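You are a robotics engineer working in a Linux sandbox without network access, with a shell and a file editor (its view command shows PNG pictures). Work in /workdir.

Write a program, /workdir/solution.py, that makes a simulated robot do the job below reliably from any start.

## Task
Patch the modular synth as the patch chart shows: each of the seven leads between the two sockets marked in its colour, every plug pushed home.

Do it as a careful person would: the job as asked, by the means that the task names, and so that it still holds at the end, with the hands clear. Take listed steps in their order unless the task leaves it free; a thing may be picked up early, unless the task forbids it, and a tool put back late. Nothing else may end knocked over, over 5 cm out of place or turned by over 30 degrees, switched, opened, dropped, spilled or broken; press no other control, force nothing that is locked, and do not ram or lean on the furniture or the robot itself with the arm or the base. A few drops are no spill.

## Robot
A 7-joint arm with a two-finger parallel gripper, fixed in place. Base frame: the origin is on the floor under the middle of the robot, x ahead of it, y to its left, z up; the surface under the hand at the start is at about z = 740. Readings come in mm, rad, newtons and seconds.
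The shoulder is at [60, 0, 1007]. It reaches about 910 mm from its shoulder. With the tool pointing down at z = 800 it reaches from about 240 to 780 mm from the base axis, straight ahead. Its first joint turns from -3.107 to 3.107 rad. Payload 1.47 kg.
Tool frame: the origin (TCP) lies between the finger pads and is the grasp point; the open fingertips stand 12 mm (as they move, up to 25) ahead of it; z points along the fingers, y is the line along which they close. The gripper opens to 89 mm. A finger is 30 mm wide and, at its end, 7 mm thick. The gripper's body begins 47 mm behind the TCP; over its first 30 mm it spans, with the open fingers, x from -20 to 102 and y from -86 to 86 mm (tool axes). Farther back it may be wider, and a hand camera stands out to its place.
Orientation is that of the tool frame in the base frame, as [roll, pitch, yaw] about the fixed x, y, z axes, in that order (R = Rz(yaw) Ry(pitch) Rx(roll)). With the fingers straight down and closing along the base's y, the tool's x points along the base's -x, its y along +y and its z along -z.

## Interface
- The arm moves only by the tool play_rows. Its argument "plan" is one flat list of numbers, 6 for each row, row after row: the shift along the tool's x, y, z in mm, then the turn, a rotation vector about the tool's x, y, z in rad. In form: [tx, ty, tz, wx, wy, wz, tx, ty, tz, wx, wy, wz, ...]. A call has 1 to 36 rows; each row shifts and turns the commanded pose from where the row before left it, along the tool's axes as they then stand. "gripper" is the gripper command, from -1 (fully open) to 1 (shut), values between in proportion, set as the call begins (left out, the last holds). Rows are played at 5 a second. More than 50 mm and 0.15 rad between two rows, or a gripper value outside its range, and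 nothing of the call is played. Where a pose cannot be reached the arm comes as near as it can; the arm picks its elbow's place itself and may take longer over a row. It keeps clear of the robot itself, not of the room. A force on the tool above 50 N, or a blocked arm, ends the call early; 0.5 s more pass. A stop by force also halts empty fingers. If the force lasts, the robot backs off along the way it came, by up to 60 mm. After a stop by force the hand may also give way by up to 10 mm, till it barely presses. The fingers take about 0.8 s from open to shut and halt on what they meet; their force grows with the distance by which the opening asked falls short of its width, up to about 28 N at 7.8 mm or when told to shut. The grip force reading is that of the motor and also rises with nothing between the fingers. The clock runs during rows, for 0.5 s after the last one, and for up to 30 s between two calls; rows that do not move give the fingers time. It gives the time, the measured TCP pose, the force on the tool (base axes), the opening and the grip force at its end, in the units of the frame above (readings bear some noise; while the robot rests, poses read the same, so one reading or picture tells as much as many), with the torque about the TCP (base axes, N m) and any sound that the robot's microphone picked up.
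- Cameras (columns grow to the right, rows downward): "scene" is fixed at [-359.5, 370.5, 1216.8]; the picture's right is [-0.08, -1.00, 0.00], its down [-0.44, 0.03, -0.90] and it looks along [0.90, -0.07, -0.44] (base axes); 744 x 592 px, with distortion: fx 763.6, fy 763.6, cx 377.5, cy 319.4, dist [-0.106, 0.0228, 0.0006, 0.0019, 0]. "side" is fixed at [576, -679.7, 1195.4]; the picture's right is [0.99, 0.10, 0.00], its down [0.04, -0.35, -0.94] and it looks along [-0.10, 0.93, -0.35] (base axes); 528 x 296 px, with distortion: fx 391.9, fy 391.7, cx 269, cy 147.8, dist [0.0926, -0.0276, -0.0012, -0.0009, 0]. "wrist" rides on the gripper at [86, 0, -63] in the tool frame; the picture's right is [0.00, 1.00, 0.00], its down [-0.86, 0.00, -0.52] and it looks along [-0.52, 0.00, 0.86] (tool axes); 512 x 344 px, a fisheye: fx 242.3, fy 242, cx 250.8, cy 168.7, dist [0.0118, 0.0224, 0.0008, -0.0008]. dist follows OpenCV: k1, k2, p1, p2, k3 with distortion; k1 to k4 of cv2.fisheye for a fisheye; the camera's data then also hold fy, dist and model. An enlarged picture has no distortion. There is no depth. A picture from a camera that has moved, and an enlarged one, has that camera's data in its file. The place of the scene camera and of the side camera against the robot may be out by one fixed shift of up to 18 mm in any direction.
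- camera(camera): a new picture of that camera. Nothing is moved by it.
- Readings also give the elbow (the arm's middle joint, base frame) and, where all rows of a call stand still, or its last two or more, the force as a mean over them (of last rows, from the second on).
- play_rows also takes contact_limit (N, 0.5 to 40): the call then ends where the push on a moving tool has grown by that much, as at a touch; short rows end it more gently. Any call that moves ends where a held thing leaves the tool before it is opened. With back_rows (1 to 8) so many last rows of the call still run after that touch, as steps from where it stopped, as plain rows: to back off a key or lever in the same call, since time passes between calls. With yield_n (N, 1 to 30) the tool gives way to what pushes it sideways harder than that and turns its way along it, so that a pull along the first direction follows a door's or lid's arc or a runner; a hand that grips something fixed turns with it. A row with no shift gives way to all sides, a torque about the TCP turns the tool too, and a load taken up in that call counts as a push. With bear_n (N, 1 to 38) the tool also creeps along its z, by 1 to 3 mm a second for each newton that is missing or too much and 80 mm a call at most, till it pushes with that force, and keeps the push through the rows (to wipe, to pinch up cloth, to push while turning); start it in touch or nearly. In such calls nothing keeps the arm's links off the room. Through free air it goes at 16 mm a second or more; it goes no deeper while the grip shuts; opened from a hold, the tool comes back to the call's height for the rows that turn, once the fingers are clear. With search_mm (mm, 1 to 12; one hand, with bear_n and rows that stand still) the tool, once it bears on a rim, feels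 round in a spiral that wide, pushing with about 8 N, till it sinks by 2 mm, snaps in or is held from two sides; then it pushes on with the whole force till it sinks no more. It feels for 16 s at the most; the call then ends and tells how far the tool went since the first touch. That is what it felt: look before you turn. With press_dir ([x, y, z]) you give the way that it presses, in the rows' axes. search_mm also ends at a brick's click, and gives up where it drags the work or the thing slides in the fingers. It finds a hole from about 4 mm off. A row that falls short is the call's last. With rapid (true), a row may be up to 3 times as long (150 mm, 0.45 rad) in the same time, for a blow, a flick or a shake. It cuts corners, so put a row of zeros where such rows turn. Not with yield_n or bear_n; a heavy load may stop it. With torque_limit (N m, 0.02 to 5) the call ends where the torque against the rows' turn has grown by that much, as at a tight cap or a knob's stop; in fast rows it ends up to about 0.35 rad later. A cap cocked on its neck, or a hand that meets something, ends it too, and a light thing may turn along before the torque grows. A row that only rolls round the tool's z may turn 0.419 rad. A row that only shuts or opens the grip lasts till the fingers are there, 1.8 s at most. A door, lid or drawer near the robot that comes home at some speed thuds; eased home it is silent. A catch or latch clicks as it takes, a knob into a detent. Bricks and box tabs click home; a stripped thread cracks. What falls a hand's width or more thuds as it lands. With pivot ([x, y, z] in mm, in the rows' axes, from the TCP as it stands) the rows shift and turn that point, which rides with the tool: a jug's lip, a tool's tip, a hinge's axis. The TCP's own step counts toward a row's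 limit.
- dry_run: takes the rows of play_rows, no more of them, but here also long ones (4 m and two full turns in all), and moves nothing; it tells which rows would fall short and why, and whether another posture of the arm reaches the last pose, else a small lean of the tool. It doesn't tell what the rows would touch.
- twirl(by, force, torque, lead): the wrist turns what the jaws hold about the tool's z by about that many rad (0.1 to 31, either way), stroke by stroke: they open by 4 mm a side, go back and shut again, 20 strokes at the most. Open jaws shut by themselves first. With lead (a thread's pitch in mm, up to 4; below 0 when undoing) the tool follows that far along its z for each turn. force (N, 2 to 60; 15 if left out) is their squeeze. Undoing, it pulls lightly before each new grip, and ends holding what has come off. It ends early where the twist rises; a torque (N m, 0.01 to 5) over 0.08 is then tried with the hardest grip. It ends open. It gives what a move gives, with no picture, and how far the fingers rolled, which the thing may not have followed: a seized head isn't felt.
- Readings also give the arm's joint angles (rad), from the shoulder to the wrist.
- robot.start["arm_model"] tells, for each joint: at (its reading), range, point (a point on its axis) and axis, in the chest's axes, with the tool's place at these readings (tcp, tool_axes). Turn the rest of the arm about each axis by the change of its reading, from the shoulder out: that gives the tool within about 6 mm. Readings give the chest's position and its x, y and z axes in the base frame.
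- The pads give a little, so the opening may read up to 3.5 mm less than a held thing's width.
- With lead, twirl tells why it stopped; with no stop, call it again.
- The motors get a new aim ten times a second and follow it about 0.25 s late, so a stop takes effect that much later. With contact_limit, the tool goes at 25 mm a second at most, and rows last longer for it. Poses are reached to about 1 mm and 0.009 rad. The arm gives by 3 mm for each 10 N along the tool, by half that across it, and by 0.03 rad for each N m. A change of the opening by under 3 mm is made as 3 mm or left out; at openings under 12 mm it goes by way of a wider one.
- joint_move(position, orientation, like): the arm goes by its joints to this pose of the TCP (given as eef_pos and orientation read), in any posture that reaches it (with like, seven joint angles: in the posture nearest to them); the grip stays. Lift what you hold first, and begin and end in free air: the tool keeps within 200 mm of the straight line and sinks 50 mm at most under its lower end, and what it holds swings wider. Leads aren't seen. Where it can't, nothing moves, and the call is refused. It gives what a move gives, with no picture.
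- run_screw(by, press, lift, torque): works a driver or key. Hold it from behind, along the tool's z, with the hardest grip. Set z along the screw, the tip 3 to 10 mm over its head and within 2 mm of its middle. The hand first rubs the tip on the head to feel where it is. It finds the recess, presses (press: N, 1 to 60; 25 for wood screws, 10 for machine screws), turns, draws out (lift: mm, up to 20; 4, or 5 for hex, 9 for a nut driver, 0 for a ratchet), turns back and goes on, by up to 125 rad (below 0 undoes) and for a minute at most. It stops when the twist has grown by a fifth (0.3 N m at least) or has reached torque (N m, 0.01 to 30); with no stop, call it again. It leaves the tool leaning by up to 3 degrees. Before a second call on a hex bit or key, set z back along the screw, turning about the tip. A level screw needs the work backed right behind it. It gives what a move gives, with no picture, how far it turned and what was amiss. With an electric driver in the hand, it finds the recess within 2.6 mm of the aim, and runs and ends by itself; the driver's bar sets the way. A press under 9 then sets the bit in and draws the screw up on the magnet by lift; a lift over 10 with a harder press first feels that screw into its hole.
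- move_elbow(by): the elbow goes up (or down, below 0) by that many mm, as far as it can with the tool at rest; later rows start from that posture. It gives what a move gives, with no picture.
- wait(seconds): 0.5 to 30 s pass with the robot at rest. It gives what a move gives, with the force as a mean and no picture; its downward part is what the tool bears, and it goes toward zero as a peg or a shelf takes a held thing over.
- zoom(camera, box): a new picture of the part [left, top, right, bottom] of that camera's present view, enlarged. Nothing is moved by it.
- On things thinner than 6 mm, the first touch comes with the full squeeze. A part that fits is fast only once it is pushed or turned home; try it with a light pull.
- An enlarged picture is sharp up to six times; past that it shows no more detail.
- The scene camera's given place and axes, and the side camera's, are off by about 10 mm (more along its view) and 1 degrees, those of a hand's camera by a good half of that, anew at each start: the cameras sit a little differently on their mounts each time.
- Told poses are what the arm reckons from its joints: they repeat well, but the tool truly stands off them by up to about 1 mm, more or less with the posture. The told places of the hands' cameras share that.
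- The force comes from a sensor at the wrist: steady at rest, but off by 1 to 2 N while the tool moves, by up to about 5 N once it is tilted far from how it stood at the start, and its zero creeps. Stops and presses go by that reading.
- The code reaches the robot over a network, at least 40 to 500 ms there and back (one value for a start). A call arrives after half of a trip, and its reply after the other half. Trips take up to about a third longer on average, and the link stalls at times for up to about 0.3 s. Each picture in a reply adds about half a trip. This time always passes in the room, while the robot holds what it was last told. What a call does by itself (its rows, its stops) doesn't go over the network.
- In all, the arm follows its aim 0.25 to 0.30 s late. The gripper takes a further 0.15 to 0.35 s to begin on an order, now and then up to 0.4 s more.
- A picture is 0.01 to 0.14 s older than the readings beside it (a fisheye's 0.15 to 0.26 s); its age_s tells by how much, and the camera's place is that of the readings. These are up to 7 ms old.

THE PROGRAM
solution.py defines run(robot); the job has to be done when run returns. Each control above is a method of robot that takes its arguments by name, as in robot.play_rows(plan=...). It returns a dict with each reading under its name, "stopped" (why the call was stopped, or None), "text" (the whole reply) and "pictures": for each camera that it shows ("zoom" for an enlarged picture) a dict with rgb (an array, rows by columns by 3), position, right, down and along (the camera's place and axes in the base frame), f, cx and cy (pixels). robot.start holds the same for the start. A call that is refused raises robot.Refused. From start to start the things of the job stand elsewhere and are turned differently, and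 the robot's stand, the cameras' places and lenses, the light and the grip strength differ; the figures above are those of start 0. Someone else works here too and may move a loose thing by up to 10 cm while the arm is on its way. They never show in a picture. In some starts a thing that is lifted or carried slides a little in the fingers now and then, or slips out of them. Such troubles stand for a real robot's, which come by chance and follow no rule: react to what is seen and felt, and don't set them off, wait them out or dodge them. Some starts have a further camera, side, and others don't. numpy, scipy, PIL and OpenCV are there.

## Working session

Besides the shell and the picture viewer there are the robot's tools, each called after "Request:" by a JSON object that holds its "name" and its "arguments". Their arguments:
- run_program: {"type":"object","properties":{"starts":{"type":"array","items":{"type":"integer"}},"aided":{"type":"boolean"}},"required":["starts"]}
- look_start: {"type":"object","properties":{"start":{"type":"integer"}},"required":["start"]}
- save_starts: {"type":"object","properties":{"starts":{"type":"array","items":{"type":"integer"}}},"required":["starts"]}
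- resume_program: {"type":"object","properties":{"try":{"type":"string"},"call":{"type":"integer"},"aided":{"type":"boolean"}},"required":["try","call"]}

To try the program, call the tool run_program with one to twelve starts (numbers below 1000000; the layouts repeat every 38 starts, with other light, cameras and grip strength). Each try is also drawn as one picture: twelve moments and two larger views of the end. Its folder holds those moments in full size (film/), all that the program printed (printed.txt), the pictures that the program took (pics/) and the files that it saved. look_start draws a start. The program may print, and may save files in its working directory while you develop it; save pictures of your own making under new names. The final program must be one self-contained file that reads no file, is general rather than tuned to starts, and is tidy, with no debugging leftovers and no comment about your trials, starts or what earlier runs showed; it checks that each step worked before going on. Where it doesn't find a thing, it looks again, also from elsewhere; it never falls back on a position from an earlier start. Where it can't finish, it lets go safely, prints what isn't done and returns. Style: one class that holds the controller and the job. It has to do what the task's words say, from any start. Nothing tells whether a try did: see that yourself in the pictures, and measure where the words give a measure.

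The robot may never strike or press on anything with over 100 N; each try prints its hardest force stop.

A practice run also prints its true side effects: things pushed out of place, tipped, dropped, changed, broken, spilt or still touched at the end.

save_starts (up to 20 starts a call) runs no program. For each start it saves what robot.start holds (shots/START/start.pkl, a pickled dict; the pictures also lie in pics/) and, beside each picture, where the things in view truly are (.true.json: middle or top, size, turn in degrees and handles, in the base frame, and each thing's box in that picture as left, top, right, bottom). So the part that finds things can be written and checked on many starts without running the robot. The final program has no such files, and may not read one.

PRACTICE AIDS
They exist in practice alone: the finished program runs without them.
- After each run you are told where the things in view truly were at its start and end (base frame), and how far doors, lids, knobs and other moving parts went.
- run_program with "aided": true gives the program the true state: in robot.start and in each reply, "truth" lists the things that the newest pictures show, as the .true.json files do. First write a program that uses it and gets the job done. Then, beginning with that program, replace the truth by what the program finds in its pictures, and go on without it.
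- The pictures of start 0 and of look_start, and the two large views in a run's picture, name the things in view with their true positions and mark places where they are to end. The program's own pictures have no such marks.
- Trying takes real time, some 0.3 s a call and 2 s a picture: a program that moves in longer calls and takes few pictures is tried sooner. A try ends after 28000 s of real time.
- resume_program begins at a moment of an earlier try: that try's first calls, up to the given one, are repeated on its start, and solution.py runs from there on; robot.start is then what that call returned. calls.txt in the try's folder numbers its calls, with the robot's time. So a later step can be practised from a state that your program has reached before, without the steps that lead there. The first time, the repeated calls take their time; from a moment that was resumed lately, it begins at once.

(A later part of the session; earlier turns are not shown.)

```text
truly, at the start (base frame, mm): red patch lead middle [456.0, 326.0, 742.0]; red patch plug middle [462.0, 227.0, 745.0], turned -161.0 degrees; red patch plug middle [504.0, 240.0, 745.0], turned -161.0 degrees; yellow patch lead middle [371.0, -362.0, 742.0]; yellow patch plug middle [349.0, -265.0, 745.0], turned -180.0 degrees; yellow patch plug middle [393.0, -264.0, 745.0], turned 96.0 degrees; purple patch lead middle [489.0, -418.0, 742.0]; purple patch plug middle [524.0, -323.0, 745.0], turned 150.0 degrees; purple patch plug middle [548.0, -344.0, 745.0], turned 162.0 degrees; blue patch lead middle [422.0, 104.0, 742.0]; blue patch plug middle [358.0, 28.0, 745.0], turned 154.0 degrees; blue patch plug middle [397.0, 7.0, 745.0], turned 128.0 degrees; green patch lead middle [599.0, 319.0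, 742.0]; green patch plug middle [555.0, 230.0, 745.0], turned 170.0 degrees; green patch plug middle [598.0, 219.0, 745.0], turned 170.0 degrees; orange patch lead middle [393.0, -402.0, 744.0]
truly, at the end (base frame, mm): red patch lead middle [456.0, 326.0, 742.0]; red patch plug middle [462.0, 227.0, 745.0], turned -161.0 degrees; red patch plug middle [504.0, 240.0, 745.0], turned -161.0 degrees; yellow patch lead middle [371.0, -362.0, 742.0]; yellow patch plug middle [349.0, -265.0, 745.0], turned -180.0 degrees; yellow patch plug middle [393.0, -264.0, 745.0], turned 96.0 degrees; purple patch lead middle [489.0, -418.0, 742.0]; purple patch plug middle [524.0, -323.0, 745.0], turned 150.0 degrees; purple patch plug middle [548.0, -344.0, 745.0], turned 162.0 degrees; blue patch lead middle [422.0, 104.0, 742.0]; blue patch plug middle [358.0, 28.0, 745.0], turned 154.0 degrees; blue patch plug middle [397.0, 7.0, 745.0], turned 128.0 degrees; green patch lead middle [599.0, 319.0, 742.0]; green patch plug middle [555.0, 230.0, 745.0], turned 170.0 degrees; green patch plug middle [598.0, 219.0, 745.0], turned 170.0 degrees; orange patch lead middle [393.0, -402.0, 744.0]
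0.08, 1.29, 1.87], 'orientation': [-3.14, 0.09, -2.09]} p=[487.1, -67.8, 1051.1] F=[0.1, -0.1, 0.0] w=88.7 q=[-0.2, -0.2, -0.0, 2.0, 0.1, 1.3, 1.9]   
   [2 t=9.7 rt=12] play_rows 3 {'gripper': -1.0} p=[487.1, -67.5, 1051.1] F=[0.0, 0.1, 0.1] w=88.7 q=[-0.2, -0.2, -0.0, 2.0, 0.1, 1.3, 1.9]   
   [3] zoom {'camera': 'wrist', 'box': [102, 5, 400, 214]} 
SYN [504.41 -33.6  791.83] [ 0.06  2.49 -3.56  0.   -0.01 -0.01] [154.19 153.59 148.34]
   [4 t=13.2 rt=16] play_rows 10 {} p=[452.2, -106.2, 1072.2] F=[0.7, -0.3, 1.5] w=88.7 q=[-0.2, -0.7, -0.2, 2.6, 0.5, 0.7, 2.2]   
   [5] zoom {'camera': 'wrist', 'box': [99, 31, 405, 246]} 
{'yellow': [(0, 1), (1, 4)], 'blue': [(0, 2), (0, 5)], 'green': [(0, 4), (1, 7)], 'orange': [(0, 6), (0, 7)], 'white': [(0, 8), (0, 9)], 'purple': [(1, 0), (1, 5)], 'red': [(1, 1), (1, 2)]} [ 26.71 213.25 103.44]
   [6 t=20.4 rt=23] joint_move 0 {'position': [472.56, 60.87, 879.45], 'like': [-0.19, -0.25, 0.31, 2.77, -0.58, 0.13, -2.29], 'orientation': [-3.14, 0.52, 2.98]} p=[472.7, 61.3, 879.5] F=[-0.3, -0.4, 0.9] w=88.7 q=[-0.2, -0.3, 0.3, 2.8, -0.6, 0.1, -2.3]   
   [7 t=21.8 rt=24] play_rows 3 {} p=[472.0, 60.6, 879.0] F=[0.3, -0.1, 0.9] w=88.7 q=[-0.2, -0.3, 0.3, 2.8, -0.6, 0.1, -2.3]   
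   [8] zoom {'camera': 'wrist', 'box': [121, 44, 385, 229]} 
   [9 t=24.1 rt=26] play_rows 4 {} p=[461.6, -22.3, 887.4] F=[0.4, -0.3, 1.3] w=88.7 q=[0.1, -0.3, -0.3, 2.9, -0.6, -0.1, -2.8]   
   [10] zoom {'camera': 'wrist', 'box': [126, 21, 400, 213]} 
   [11 t=26.4 rt=28] play_rows 4 {} p=[421.5, -20.3, 1020.1] F=[0.4, -0.1, 1.0] w=88.7 q=[0.4, -0.9, -0.4, 2.8, -0.6, 0.7, -2.8]   
   [12 t=32.9 rt=31] joint_move 0 {'position': [448.14, -112.62, 1020.0], 'like': [-0.37, -0.52, -0.06, 2.52, 0.47, 0.81, 2.09], 'orientation': [-3.14, 0.52, -2.79]} p=[448.2, -112.9, 1020.3] F=[0.4, -0.2, 1.1] w=88.7 q=[-0.4, -0.5, -0.1, 2.5, 0.5, 0.8, 2.1]   
   [13 t=34.8 rt=32] play_rows 6 {} p=[488.7, -123.0, 879.2] F=[0.4, -0.4, 1.1] w=88.7 q=[-0.2, -0.1, -0.1, 2.6, 0.9, 0.4, 1.7]   
   [14] zoom {'camera': 'wrist', 'box': [127, 20, 402, 213]} 
   [15 t=38.7 rt=35] play_rows 13 {} p=[517.5, -6.2, 928.1] F=[-0.4, 0.2, -0.2] w=88.7 q=[-0.2, 0.1, 0.4, 2.1, -0.5, 1.1, 2.0]   
   [16] zoom {'camera': 'wrist', 'box': [123, 25, 397, 217]} 
   [17 t=45.7 rt=40] play_rows 27 {} p=[517.1, -36.6, 928.0] F=[0.5, -0.2, 0.7] w=88.7 q=[-0.4, 0.1, 0.2, 2.1, 0.4, 1.1, -2.1]   
   [18] zoom {'camera': 'wrist', 'box': [123, 25, 397, 217]} 
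FAILED the sockets could not be measured

start 27: the program ran to its end; ended at 69 s after 31 calls; force stops 0; side effects: none; picture: runs/013_start27/film.png
truly, at the start (base frame, mm): red patch lead middle [202.0, 593.0, 742.0]; red patch plug middle [279.0, 531.0, 745.0], turned -111.0 degrees; red patch plug middle [300.0, 569.0, 745.0], turned -118.0 degrees; yellow patch lead middle [545.0, 130.0, 742.0]; yellow patch plug middle [453.0, 169.0, 745.0], turned -124.0 degrees; yellow patch plug middle [479.0, 205.0, 745.0], turned -123.0 degrees; purple patch lead middle [755.0, 129.0, 742.0]; purple patch plug middle [689.0, 205.0, 745.0], turned -149.0 degrees; purple patch plug middle [728.0, 226.0, 745.0], turned -148.0 degrees; blue patch lead middle [177.0, 328.0, 742.0]; blue patch plug middle [262.0, 278.0, 745.0], turned -98.0 degrees; blue patch plug middle [276.0, 320.0, 745.0], turned -107.0 degrees; green patch lead middle [304.0, 714.0, 742.0]; green patch plug middle [336.0, 619.0, 745.0], turned -145.0 degrees; green patch plug middle [373.0, 642.0, 745.0], turned -145.0 degrees; orange patch lead middle [713.0, 54.0, 742.0]
truly, at the end (base frame, mm): red patch lead middle [202.0, 593.0, 742.0]; red patch plug middle [279.0, 531.0, 745.0], turned -111.0 degrees; red patch plug middle [300.0, 569.0, 745.0], turned -118.0 degrees; yellow patch lead middle [545.0, 130.0, 742.0]; yellow patch plug middle [453.0, 169.0, 745.0], turned -124.0 degrees; yellow patch plug middle [479.0, 205.0, 745.0], turned -123.0 degrees; purple patch lead middle [755.0, 129.0, 742.0]; purple patch plug middle [689.0, 205.0, 745.0], turned -149.0 degrees; purple patch plug middle [728.0, 226.0, 745.0], turned -148.0 degrees; blue patch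 lead middle [177.0, 328.0, 742.0]; blue patch plug middle [262.0, 278.0, 745.0], turned -98.0 degrees; blue patch plug middle [276.0, 320.0, 745.0], turned -107.0 degrees; green patch lead middle [304.0, 714.0, 742.0]; green patch plug middle [336.0, 619.0, 745.0], turned -145.0 degrees; green patch plug middle [373.0, 642.0, 745.0], turned -145.0 degrees; orange patch lead middle [713.0, 54.0, 742.0]
': [113, 45, 386, 237]} 
   [9 t=24.6 rt=26] play_rows 5 {} p=[424.2, 302.5, 886.8] F=[0.2, 0.0, -0.4] w=88.7 q=[1.0, -0.1, -0.4, 2.7, -0.4, -0.1, -2.8]   
   [10] zoom {'camera': 'wrist', 'box': [108, 40, 384, 233]} 
   [11 t=31.4 rt=30] joint_move 0 {'position': [508.51, 242.71, 879.75], 'like': [0.4, 0.07, 0.07, 2.37, 0.84, 0.37, 1.81], 'orientation': [-3.14, 0.52, -2.09]} p=[507.9, 242.6, 879.7] F=[0.1, 0.3, -0.1] w=88.7 q=[0.4, 0.1, 0.0, 2.4, 0.8, 0.4, 1.8]   
   [12 t=32.8 rt=31] play_rows 3 {} p=[509.0, 243.0, 880.0] F=[0.4, 0.1, -0.4] w=88.7 q=[0.4, 0.1, 0.0, 2.4, 0.8, 0.4, 1.8]   
   [13] zoom {'camera': 'wrist', 'box': [107, 39, 383, 232]} 
   [14 t=36.8 rt=33] play_rows 13 {} p=[457.9, 349.2, 928.4] F=[-0.4, 0.0, -0.7] w=88.7 q=[0.8, 0.3, 0.1, 1.8, -0.5, 1.2, 2.0]   
   [15] zoom {'camera': 'wrist', 'box': [110, 42, 384, 234]} 
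   [16 t=44.0 rt=38] play_rows 27 {} p=[476.0, 328.1, 928.0] F=[0.8, 0.8, 0.3] w=88.7 q=[0.0, 0.3, 0.5, 1.8, 0.3, 1.1, -1.9]   
   [17] zoom {'camera': 'wrist', 'box': [109, 40, 384, 233]} 
SYN [466.14 338.99 793.  ] [ 4.19  0.78  5.06 -0.16  0.18 -0.  ] 6
   [18 t=47.5 rt=41] play_rows 10 {} p=[230.8, 514.2, 1061.8] F=[0.3, 0.2, 0.2] w=88.7 q=[0.4, 0.0, 0.9, 1.8, -0.1, 1.0, -0.5]   
   [19] zoom {'camera': 'wrist', 'box': [95, 1, 401, 216]} 
   [20 t=50.8 rt=43] play_rows 10 {} p=[295.0, 205.5, 1063.6] F=[0.0, 0.1, -0.3] w=88.7 q=[0.2, -0.9, 0.4, 2.5, 0.3, 1.3, -0.3]   
   [21] zoom {'camera': 'wrist', 'box': [95, 1, 401, 216]} 
   [22 t=54.1 rt=45] play_rows 10 {} p=[598.9, 101.6, 1062.6] F=[-0.3, -0.2, -0.4] w=88.7 q=[-0.2, 0.0, 0.3, 1.8, -0.0, 1.1, 0.0]   
   [23] zoom {'camera': 'wrist', 'box': [93, 0, 400, 213]} 
no orange
   [24 t=57.0 rt=48] play_rows 8 {'gripper': 0.51} p=[404.0, 151.7, 940.8] F=[0.2, -0.1, -0.2] w=22.3 q=[-0.0, -0.5, 0.4, 2.6, 0.3, 0.7, 0.0]   
   [25] zoom {'camera': 'wrist', 'box': [113, 15, 381, 203]} 
   [26 t=62.6 rt=51] play_rows 20 {} p=[445.7, 174.4, 821.0] F=[-0.1, 0.3, 0.1] w=22.3 q=[0.2, 0.1, 0.2, 2.4, -0.0, 0.6, -2.1]   
   [27] zoom {'camera': 'wrist', 'box': [172, 130, 316, 230]} 
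no white
   [28 t=66.4 rt=54] play_rows 12 {'gripper': 0.51} p=[281.2, 529.9, 948.4] F=[0.1, 0.5, -0.5] w=22.3 q=[0.7, 0.4, 0.5, 1.6, -0.2, 1.2, -1.2]   
   [29] zoom {'camera': 'wrist', 'box': [112, 14, 381, 202]} 
   [30 t=68.6 rt=55] play_rows 5 {} p=[271.9, 533.3, 821.8] F=[0.2, 0.3, -0.3] w=22.3 q=[0.7, 0.6, 0.5, 1.8, -0.4, 0.9, -1.3]   
   [31] zoom {'camera': 'wrist', 'box': [173, 126, 317, 227]}
```

```bash
cd /workdir; ls; ls src dev runs; wc -l src/*.py dev/*.py; cat src/00_head.py src/10_geom.py src/15_arm.py
```

```text
dev
pics
runs
shots
solution.py
src
start0
dev:
_sol.py
cal12.pkl
coarse.pkl
col.py
e1.py
e2.py
e3.py
e4.py
e5.py
geo.py
kin.py
lib0.py
load.py
mk.py
montage.py
out
rec.py
t_cal.py
t_ch.py
t_ch0.py
t_coarse.py
t_kin.py

runs:
003_start0
004_start0
005_start0
006_start0
007_start0
008_start0
009_start0
010_start0
011_start0
012_start0
012_start1
012_start12
012_start9
013_start1
013_start12
013_start13
013_start16
013_start19
013_start22
013_start23
013_start24
013_start27
013_start5
013_start8
013_start9

src:
00_head.py
10_geom.py
15_arm.py
20_synth.py
25_chart.py
40_room.py
60_job.py
   47 src/00_head.py
  140 src/10_geom.py
   79 src/15_arm.py
  142 src/20_synth.py
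   58 src/25_chart.py
   98 src/40_room.py
  247 src/60_job.py
  659 dev/_sol.py
    2 dev/col.py
   24 dev/e1.py
   36 dev/e2.py
   10 dev/e3.py
   21 dev/e4.py
   27 dev/e5.py
   16 dev/geo.py
   28 dev/kin.py
   54 dev/lib0.py
    8 dev/load.py
    4 dev/mk.py
   15 dev/montage.py
   21 dev/rec.py
   29 dev/t_cal.py
   11 dev/t_ch.py
   15 dev/t_ch0.py
   16 dev/t_coarse.py
   15 dev/t_kin.py
 1822 total
"""Patch a modular synth as its patch chart shows.

A lying plug is taken by a corner of the finger pads with the hand leaning back over its cord,
so that it stands upright once the hand has swung a quarter turn.  It is set into its socket,
gripped anew and pushed until it snaps.  Lengths are in mm, angles in rad, forces in N.
"""
from dataclasses import dataclass, replace

import cv2
import numpy as np
from scipy import ndimage, optimize
from scipy.spatial.transform import Rotation

UP = np.array([0.0, 0.0, 1.0])
TABLE = 740.0

# The synth, in its own frame: u along the rows, v toward the knobs, origin amid the sockets.
PANEL_HEIGHT = 52.0
PITCH = 35.0
ROW_V = (-19.5, 19.5)
LIGHT_COLUMNS = (0, 2, 3, 5, 6, 9)
PANEL_V = (-36.8, 91.7)
CASE_U, CASE_V = 188.0, (-43.0, 98.0)
KNOB_V = 72.5
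SOCKETS = [(row, column) for row in range(2) for column in range(10)]

# The chart, in its own frame: amid the sockets of its drawing, x to the right, y up along it.
CHART_SCALE, CHART_HEIGHT, CHART_LEAN = 1.114, 152.5, np.radians(30)
CHART_BOX = ((-216, -178, -12), (216, 134, 3))

# Colours of the leads, as shares of the light modules' red, green and blue.
COLOURS = {"red": (1.05, 0.18, 0.17), "yellow": (1.2, 0.98, 0.15), "purple": (0.66, 0.24, 0.92),
           "blue": (0.15, 0.35, 0.98), "green": (0.17, 0.7, 0.32), "orange": (1.25, 0.6, 0.16),
           "white": (1.2, 1.2, 1.15)}

# A plug, along its axis from the barrel's front shoulder.
PIN_LENGTH, PIN_RADIUS = 14.0, 1.75
BARREL_LENGTH, BARREL_RADIUS = 24.0, 5.0
PLUG_BACK = 36.0

# The hand: the rear corner of the fingertips in the tool frame.
CORNER = np.array([-15.0, 0.0, 25.5])
LINK_RADIUS = 58.0
OPEN = 89.0

# Beyond this far to the synth's side, things up to this height may stand; behind it is the wall.
WORK_U, WORK_V, UNKNOWN_HEIGHT = 400.0, 330.0, 170.0


# ---------------------------------------------------------------- geometry

def unit(v):
    v = np.asarray(v, float)
    return v / np.maximum(np.linalg.norm(v, axis=-1, keepdims=True), 1e-12)


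def turn(vector):
    """Rotation matrix of a rotation vector."""
    return cv2.Rodrigues(np.asarray(vector, float))[0]


def turn_between(a, b):
    """Rotation vector, in base axes, that takes orientation a to b."""
    return Rotation.from_matrix(b @ a.T).as_rotvec()


def axes(z, x):
    """Orientation with this z axis and its x axis nearest to x."""
    z = unit(z)
    x = unit(x - z * np.dot(x, z))
    return np.column_stack([x, np.cross(z, x), z])


def heading(angle):
    return np.array([np.cos(angle), np.sin(angle), 0.0])


def bearing_of(direction):
    return np.arctan2(direction[1], direction[0])


def wrapped(angle):
    return (angle + np.pi) % (2 * np.pi) - np.pi


def softened(errors):
    """Errors, in spreads, with the large ones made to count less."""
    return errors / (1 + (errors / 2) ** 2) ** 0.35


def stance(R):
    """An orientation of the hand as its swing from pointing down (x, y) and its camera's heading."""
    side = np.cross(-UP, R[:, 2])
    swing = unit(side) * np.arctan2(np.linalg.norm(side), -R[2, 2])
    return np.array([swing[0], swing[1], bearing_of(turn(-swing) @ R[:, 0])])


def from_stance(values):
    return turn([values[0], values[1], 0.0]) @ axes(-UP, heading(values[2]))


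def leaning(camera, lean):
    """Orientation with the camera at this heading and the fingers leaning that far toward it."""
    ahead = heading(camera)
    return axes(ahead * np.sin(lean) - UP * np.cos(lean), ahead)


@dataclass
class Frame:
    """A place and orientation in the base frame."""
    p: np.ndarray
    R: np.ndarray

    def out(self, local):
        return self.p + np.asarray(local, float) @ self.R.T

    def into(self, points):
        return (np.asarray(points, float) - self.p) @ self.R

    def shifted(self, by):
        return Frame(self.p + by, self.R)


def upright(x, y, z, yaw):
    return Frame(np.array([x, y, z], float), axes(UP, heading(yaw)))


def socket_place(socket):
    row, column = socket
    return np.array([(column - 4.5) * PITCH, ROW_V[row], 0.0])


@dataclass
class View:
    """A picture with its camera; the frame's axes are right, down and along."""
    rgb: np.ndarray
    frame: Frame
    focal: np.ndarray
    centre: np.ndarray
    dist: np.ndarray = None
    fisheye: bool = False

    @classmethod
    def of(cls, picture):
        R = axes(picture["along"], np.asarray(picture["right"], float))
        return cls(np.asarray(picture["rgb"]), Frame(np.array(picture["position"], float), R),
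                   np.array([picture["f"], picture.get("fy", picture["f"])]),
                   np.array([picture["cx"], picture["cy"]]), picture.get("dist"),
                   picture.get("model") == "fisheye")

    def project(self, points):
        """Pixels of points; those behind the camera land far outside the picture."""
        q = self.frame.into(points)
        ahead = q[..., 2:] > 1.0
        xy = q[..., :2] / np.where(ahead, q[..., 2:], 1.0)
        if self.dist is not None:
            k = self.dist
            r = np.maximum(np.linalg.norm(xy, axis=-1, keepdims=True), 1e-9)
            if self.fisheye:
                t = np.arctan(r)
                xy = xy * t * (1 + k[0] * t ** 2 + k[1] * t ** 4 + k[2] * t ** 6 + k[3] * t ** 8) / r
            else:
                xy = xy * (1 + k[0] * r ** 2 + k[1] * r ** 4)
                ahead = ahead & (r < 1.2)
        return np.where(ahead, xy * self.focal + self.centre, -1e4)

    def rays(self, pixels):
        """Directions of the pixels of an enlarged picture."""
        xy = (np.asarray(pixels, float) - self.centre) / self.focal
        return unit(np.concatenate([xy, np.ones_like(xy[..., :1])], -1)) @ self.frame.R.T

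    def holds(self, pixels, margin=0):
        height, width = self.rgb.shape[:2]
        return ((pixels >= margin) & (pixels <= np.array([width, height]) - 1 - margin)).all(-1)

    def sample(self, points, image=None):
        """The picture's (or this image's) values at a 2-D array of points, and which are in view."""
        pixels = self.project(points).astype(np.float32)
        image = self.rgb.astype(np.float32) if image is None else image
        values = cv2.remap(image, pixels[..., 0], pixels[..., 1], cv2.INTER_LINEAR,
                           borderMode=cv2.BORDER_REPLICATE)
        return values, self.holds(pixels)


def plane_grid(frame, us, vs):
    u, v = np.meshgrid(us, vs)
    return frame.out(np.stack([u, v, np.zeros_like(u)], -1))


# ---------------------------------------------------------------- the arm's kinematics

@dataclass
class Chain:
    """The joints of the arm; its methods take a stack of postures."""
    at: np.ndarray
    limits: np.ndarray
    points: np.ndarray
    spins: np.ndarray
    tool: Frame

    @classmethod
    def of(cls, start):
        model, chest = start["arm_model"], np.array(start["chest position"])
        x, _, z = np.array(model["tool_axes"])
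        return cls(np.array(model["at"]), np.array(model["range"]), np.array(model["point"]) + chest,
                   unit(model["axis"]), Frame(np.array(model["tcp"]) + chest, axes(z, x)))

    def forward(self, q):
        """Place and orientation of the tool, and a point and the axis of each joint."""
        R, shift = np.tile(np.eye(3), (len(q), 1, 1)), np.zeros((len(q), 3))
        points, spins = [], []
        for point, spin, angle in zip(self.points, self.spins, (q - self.at).T):
            points.append(R @ point + shift)
            spins.append(R @ spin)
            R = R @ Rotation.from_rotvec(angle[:, None] * spin).as_matrix()
            shift = points[-1] - R @ point
        return R @ self.tool.p + shift, R @ self.tool.R, np.stack(points, 1), np.stack(spins, 1)

    def strain(self, q, swivel=1.0):
        """How awkward postures are, near a joint's end or with the elbow swung out; slope and bend of it."""
        margin = np.array([0.6, 0.4, 0.4, 0.4, 0.6, 0.4, 0.6])
        near = q - np.clip(q, self.limits[:, 0] + margin, self.limits[:, 1] - margin)
        over = q - np.clip(q, self.limits[:, 0] + 0.12, self.limits[:, 1] - 0.12)
        weight = swivel * np.array([0, 0.1, 0.15, 0, 0.1, 0, 0])
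        return ((4 * near ** 2 + 200 * over ** 2 + weight * q ** 2).sum(1),
                4 * near + 200 * over + weight * q, 4 * (near != 0) + 200 * (over != 0) + weight)

    def solve(self, p, R, q, steps, swivel):
        """Easy postures near q that put the tool at these poses, and whether they do."""
        for step in range(steps + 1):
            at, facing, points, spins = self.forward(q)
            error = np.hstack([(p - at) / 300,
                               Rotation.from_matrix(R @ facing.transpose(0, 2, 1)).as_rotvec()])
            if step == steps:
                return q, np.linalg.norm(error, axis=1) < 0.004
            J = np.concatenate([np.cross(spins, at[:, None] - points) / 300, spins], 2)
            _, slope, bend = self.strain(q, swivel)
            damping = bend + (0.6 if step < steps - 2 else 6.0)
            dq = np.linalg.solve(2e4 * J @ J.transpose(0, 2, 1) + damping[:, None] * np.eye(7),
                                 2e4 * J @ error[..., None] - slope[..., None])[..., 0]
            q = q + dq / np.maximum(1, np.abs(dq).max(1, keepdims=True) / 0.4)

    def postures(self, poses):
        """The easiest posture for each of these poses, and its strain (infinite if out of reach)."""
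        p, R = np.array([pose.p for pose in poses]), np.array([pose.R for pose in poses])
        bearing = np.arctan2(p[:, 1], p[:, 0] - self.points[0, 0])
        roll = wrapped(bearing - np.array([stance(r)[2] for r in R]))
        seeds = []
        for last in (roll, roll - 2 * np.pi * np.sign(roll)):
            seed = np.tile([0.0, 0.3, 0.0, 2.0, 0.0, 1.0, 0.0], (len(p), 1))
            seed[:, 0], seed[:, 6] = bearing, np.clip(last, -2.8, 2.8)
            seeds.append(seed)
        q, reached = self.solve(np.vstack([p, p]), np.vstack([R, R]), np.vstack(seeds), 40, 1.0)
        strain = np.where(reached, self.strain(q)[0], np.inf).reshape(2, -1)
        return q.reshape(2, -1, 7)[strain.argmin(0), np.arange(len(p))], strain.min(0)

    def follow(self, paths, q):
        """Postures along paths of equal length, from q on, and the worst strain of each path."""
        q = np.broadcast_to(q, (len(paths), 7))
        track, worst = [], np.zeros(len(paths))
        for poses in zip(*paths):
            q, reached = self.solve(np.array([pose.p for pose in poses]),
                                    np.array([pose.R for pose in poses]), q, 6, 0.0)
            worst = np.maximum(worst, np.where(reached, self.strain(q, 0.3)[0], np.inf))
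            track.append(q)
        return np.stack(track, 1), worst
```

```bash
cd /workdir; cat src/20_synth.py src/25_chart.py
```

```text
# ---------------------------------------------------------------- finding the synth

def shade(view):
    """+1 where the picture is light grey, -1 where it is black, 0 where it is coloured."""
    rgb = cv2.GaussianBlur(view.rgb.astype(np.float32), (0, 0), 0.8) + 4
    light = rgb.mean(-1)
    level = np.percentile(light, 90)
    pale = np.clip((rgb.min(-1) / rgb.max(-1) - 0.5) / 0.2, 0, 1)
    return (np.clip((light / level - 0.45) / 0.3, 0, 1) * pale
            - np.clip((0.5 - light / level) / 0.2, 0, 1)).astype(np.float32)


def stripes(u, v, v_range):
    """The modules' pattern of light (+1) and black (-1), 0 off the panel."""
    column = np.floor(u / PITCH + 5)
    inside = (column >= 0) & (column < 10) & (v > v_range[0]) & (v < v_range[1])
    return np.where(np.isin(column, LIGHT_COLUMNS), 0.8, -1.2) * inside


def stripe_scores(view, cell, xs, ys, yaws):
    """How well the panel's stripes fit the view, by yaw and place in the plane of the panel."""
    values, valid = view.sample(plane_grid(upright(0, 0, TABLE + PANEL_HEIGHT, 0), xs, ys), shade(view))
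    seen = values * valid
    seen -= cv2.GaussianBlur(seen, (0, 0), 50 / cell)
    dx, dy = np.meshgrid(*[np.arange(-int(205 / cell), int(205 / cell) + 1) * cell] * 2)
    scores = []
    for c, s in zip(np.cos(yaws), np.sin(yaws)):
        pattern = stripes(c * dx + s * dy, c * dy - s * dx, PANEL_V).astype(np.float32)
        scores.append(cv2.filter2D(seen, -1, pattern / np.abs(pattern).sum(), borderType=cv2.BORDER_CONSTANT))
    return np.array(scores)


def synth_candidates(views, count=3):
    """Likely frames of the synth within reach and facing the robot, best first."""
    cell, yaws = 5.0, np.radians(np.arange(-180, 180, 3))
    xs, ys = np.arange(-300, 1000, cell), np.arange(-1000, 1000, cell)
    total = 0
    for view in views:
        scores = stripe_scores(view, cell, xs, ys, yaws)
        total = total + 0.3 * scores + ndimage.maximum_filter(scores, (3, 7, 7))
    x, y = np.meshgrid(xs, ys)
    facing = np.cos(yaws)[:, None, None] * y - np.sin(yaws)[:, None, None] * x
    total[(facing < 200) | (np.hypot(x, y) > 820)] = -9
    found = []
    for _ in range(count):
        k, row, column = np.unravel_index(total.argmax(), total.shape)
        found.append(upright(xs[column], ys[row], TABLE + PANEL_HEIGHT, yaws[k]))
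        total[:, np.hypot(x - xs[column], y - ys[row]) < 80] = -9
    return found


def synth_near(view, guess, reach):
    """The frame within reach of a guess at which the stripes fit this view best, and the fit."""
    cell = 2.0
    yaws = np.arctan2(guess.R[1, 0], guess.R[0, 0]) + np.radians(np.arange(-6, 6.1, 0.75)) * reach / 30
    span = np.arange(-210 - reach, 211 + reach, cell)
    scores = stripe_scores(view, cell, guess.p[0] + span, guess.p[1] + span, yaws)
    scores[:, np.hypot(*np.meshgrid(span, span)) > reach] = -9
    k, row, column = np.unravel_index(scores.argmax(), scores.shape)
    return upright(guess.p[0] + span[column], guess.p[1] + span[row], guess.p[2], yaws[k]), scores.max()


def socket_middle(view, grey, place):
    """The middle of the bare socket near a place, about which it looks the same after half a turn."""
    cell = 0.25
    span = np.arange(-21, 22) * cell
    window = np.hypot(*np.meshgrid(span, span)) < 5.2
    for _ in range(6):
        patch, valid = view.sample(plane_grid(place, span, span), grey)
        patch = cv2.GaussianBlur(patch, (0, 0), 1.2)
        dv, du = np.gradient(patch + patch[::-1, ::-1], cell)
        odd = (patch - patch[::-1, ::-1])[window]
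        step = np.linalg.lstsq(np.column_stack([du[window], dv[window]]), -odd, rcond=None)[0]
        place = Frame(place.out(np.r_[np.clip(step, -0.4, 0.4), 0]), place.R)
    if valid.all() and odd.std() < 0.45 * patch[window].std() and np.abs(step).max() < 0.05:
        return place.p
    return None


def find_sockets(view, synth, reach, sockets=SOCKETS):
    """Pixels of the bare sockets that are seen, all shifted alike by up to reach from where expected."""
    cell, slack = 0.5, 1.0 + 0.12 * reach
    span = np.arange(-reach - 6, reach + 6.01, cell)
    r = np.hypot(*np.meshgrid(*[np.arange(-8, 9) * cell] * 2))
    hole, nut = r < 1.6, (r > 2.4) & (r < 3.6)
    kernel = (nut / nut.sum() - hole / hole.sum()).astype(np.float32)
    grey = np.sqrt(view.rgb.astype(np.float32).mean(-1))
    responses = {}
    for socket in sockets:
        patch, valid = view.sample(plane_grid(Frame(synth.out(socket_place(socket)), synth.R), span, span), grey)
        responses[socket] = np.clip(cv2.filter2D(patch, -1, kernel), 0, None) * valid
    u, v = np.meshgrid(span, span)
    votes = sum(cv2.GaussianBlur(np.minimum(response, 2), (0, 0), 0.6 * slack / cell)
                for response in responses.values())
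    best = (votes * (np.hypot(u, v) <= reach)).argmax()
    nearby = np.hypot(u - u.flat[best], v - v.flat[best]) <= slack
    found = {}
    for socket, response in responses.items():
        k = (response * nearby).argmax()
        if response.flat[k] * nearby.flat[k] > 0.7:
            guess = Frame(synth.out(socket_place(socket) + [u.flat[k], v.flat[k], 0]), synth.R)
            middle = socket_middle(view, grey, guess)
            if middle is not None:
                found[socket] = view.project(middle)
    return found


def mounted(view, mount):
    """The view with its camera's told place corrected by the error of its mount."""
    told = view.frame
    return replace(view, frame=Frame(told.out(mount[:3]), told.R @ turn(mount[3:])))


def unmounted(view, mount):
    R = view.frame.R @ turn(-mount[3:])
    return replace(view, frame=Frame(view.frame.p - R @ mount[:3], R))


def fit_synth(sightings, synth):
    """Synth frame, error of the camera's mount and misfit (mm) from (view, socket pixels) pairs."""
    start = np.r_[synth.p[:2], TABLE + PANEL_HEIGHT, bearing_of(synth.R[:, 0])]
    synth_spread = np.array([30, 30, 1.0, 0.1])
    mount_spread = np.array([5, 5, 5, 0.008, 0.008, 0.008])
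    posture_spread = np.array([0.4, 0.4, 0.4, 0.001, 0.001, 0.001])
    data = [(view, np.array([socket_place(s) for s in found]), np.array(list(found.values())))
            for view, found in sightings]

    def misfits(x):
        frame = upright(*(start + x[:4] * synth_spread))
        parts = []
        for k, (view, places, pixels) in enumerate(data):
            seen = mounted(view, x[4:10] * mount_spread + x[10 + 6 * k:16 + 6 * k] * posture_spread)
            points = frame.out(places)
            scale = seen.frame.into(points)[:, 2:] / seen.focal
            parts.append(((seen.project(points) - pixels) * scale).ravel())
        return np.concatenate(parts)

    x = optimize.least_squares(lambda x: np.r_[softened(misfits(x) / 0.08), x],
                               np.zeros(10 + 6 * len(data)), max_nfev=60).x
    return upright(*(start + x[:4] * synth_spread)), x[4:10] * mount_spread, np.median(np.abs(misfits(x)))


# ---------------------------------------------------------------- reading the chart

def chart_frame(synth, u, v, yaw, height=CHART_HEIGHT, lean=CHART_LEAN):
    right = turn(UP * yaw) @ synth.R[:, 0]
    return Frame(synth.out([u, v, height - PANEL_HEIGHT]),
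                 axes(np.cross(right, UP) * np.cos(lean) + UP * np.sin(lean), right))


def find_chart(view, synth):
    """The frame of the chart behind the synth, and how well its drawing fits (up to 1)."""
    grey = cv2.GaussianBlur(np.log(view.rgb.astype(np.float32).mean(-1) + 20), (0, 0), 1.2)
    cell = 4.0
    us, vs, wide = np.arange(-184, 185, cell), np.arange(-48, 97, cell), np.arange(-520, 521, cell)
    drawing = np.minimum(stripes(*np.meshgrid(us, vs), PANEL_V), 0).astype(np.float32)
    best = -1, None
    for yaw in np.radians(np.arange(-36, 37, 4)):
        for v in np.arange(150, 360, 12):
            frame = chart_frame(synth, 0, v, yaw)
            strip = view.sample(plane_grid(frame, wide * CHART_SCALE, vs * CHART_SCALE), grey)[0]
            fits = cv2.matchTemplate(strip, drawing, cv2.TM_CCOEFF_NORMED)[0]
            along = (wide[fits.argmax()] - us[0]) * CHART_SCALE
            if fits.max() > best[0]:
                best = fits.max(), (along * np.cos(yaw), v + along * np.sin(yaw), yaw, CHART_HEIGHT, CHART_LEAN)

    def misfit(x):
        frame = chart_frame(synth, *(best[1] + x * [8, 8, 0.04, 5, 0.03]))
        seen = view.sample(plane_grid(frame, us * CHART_SCALE, vs * CHART_SCALE), grey)[0]
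        return 0.002 * (x[3:] ** 2).sum() - np.corrcoef(seen.ravel(), drawing.ravel())[0, 1]

    fit = optimize.minimize(misfit, np.zeros(5), method="Nelder-Mead",
                            options={"initial_simplex": np.vstack([np.zeros(5), np.eye(5)]), "xatol": 0.03})
    return chart_frame(synth, *(best[1] + fit.x * [8, 8, 0.04, 5, 0.03])), -fit.fun


def patch_colour(view, frame, place, half):
    span = np.linspace(-half, half, 7)
    values, valid = view.sample(plane_grid(Frame(frame.out(place), frame.R), span, span))
    return np.median(values.reshape(-1, 3), 0) if valid.all() else np.full(3, np.nan)


def light_grey(view, frame, scale=1.0):
    """The colour of the light modules, on the synth or on its drawing."""
    places = [socket_place((0, column)) + [side, 0, 0] for column in LIGHT_COLUMNS for side in (-12, 12)]
    return np.nanmedian([patch_colour(view, frame, place * scale, 2) for place in places], 0)


def read_chart(view, chart):
    """The sockets marked in each colour."""
    grey = light_grey(view, chart, CHART_SCALE)
    marked = {}
    for socket in SOCKETS:
        colour = patch_colour(view, chart, socket_place(socket) * CHART_SCALE, 2) / grey
        if colour.max() > 0.5:
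            name = max(COLOURS, key=lambda name: unit(COLOURS[name]) @ unit(colour))
            marked.setdefault(name, []).append(socket)
    return marked
```

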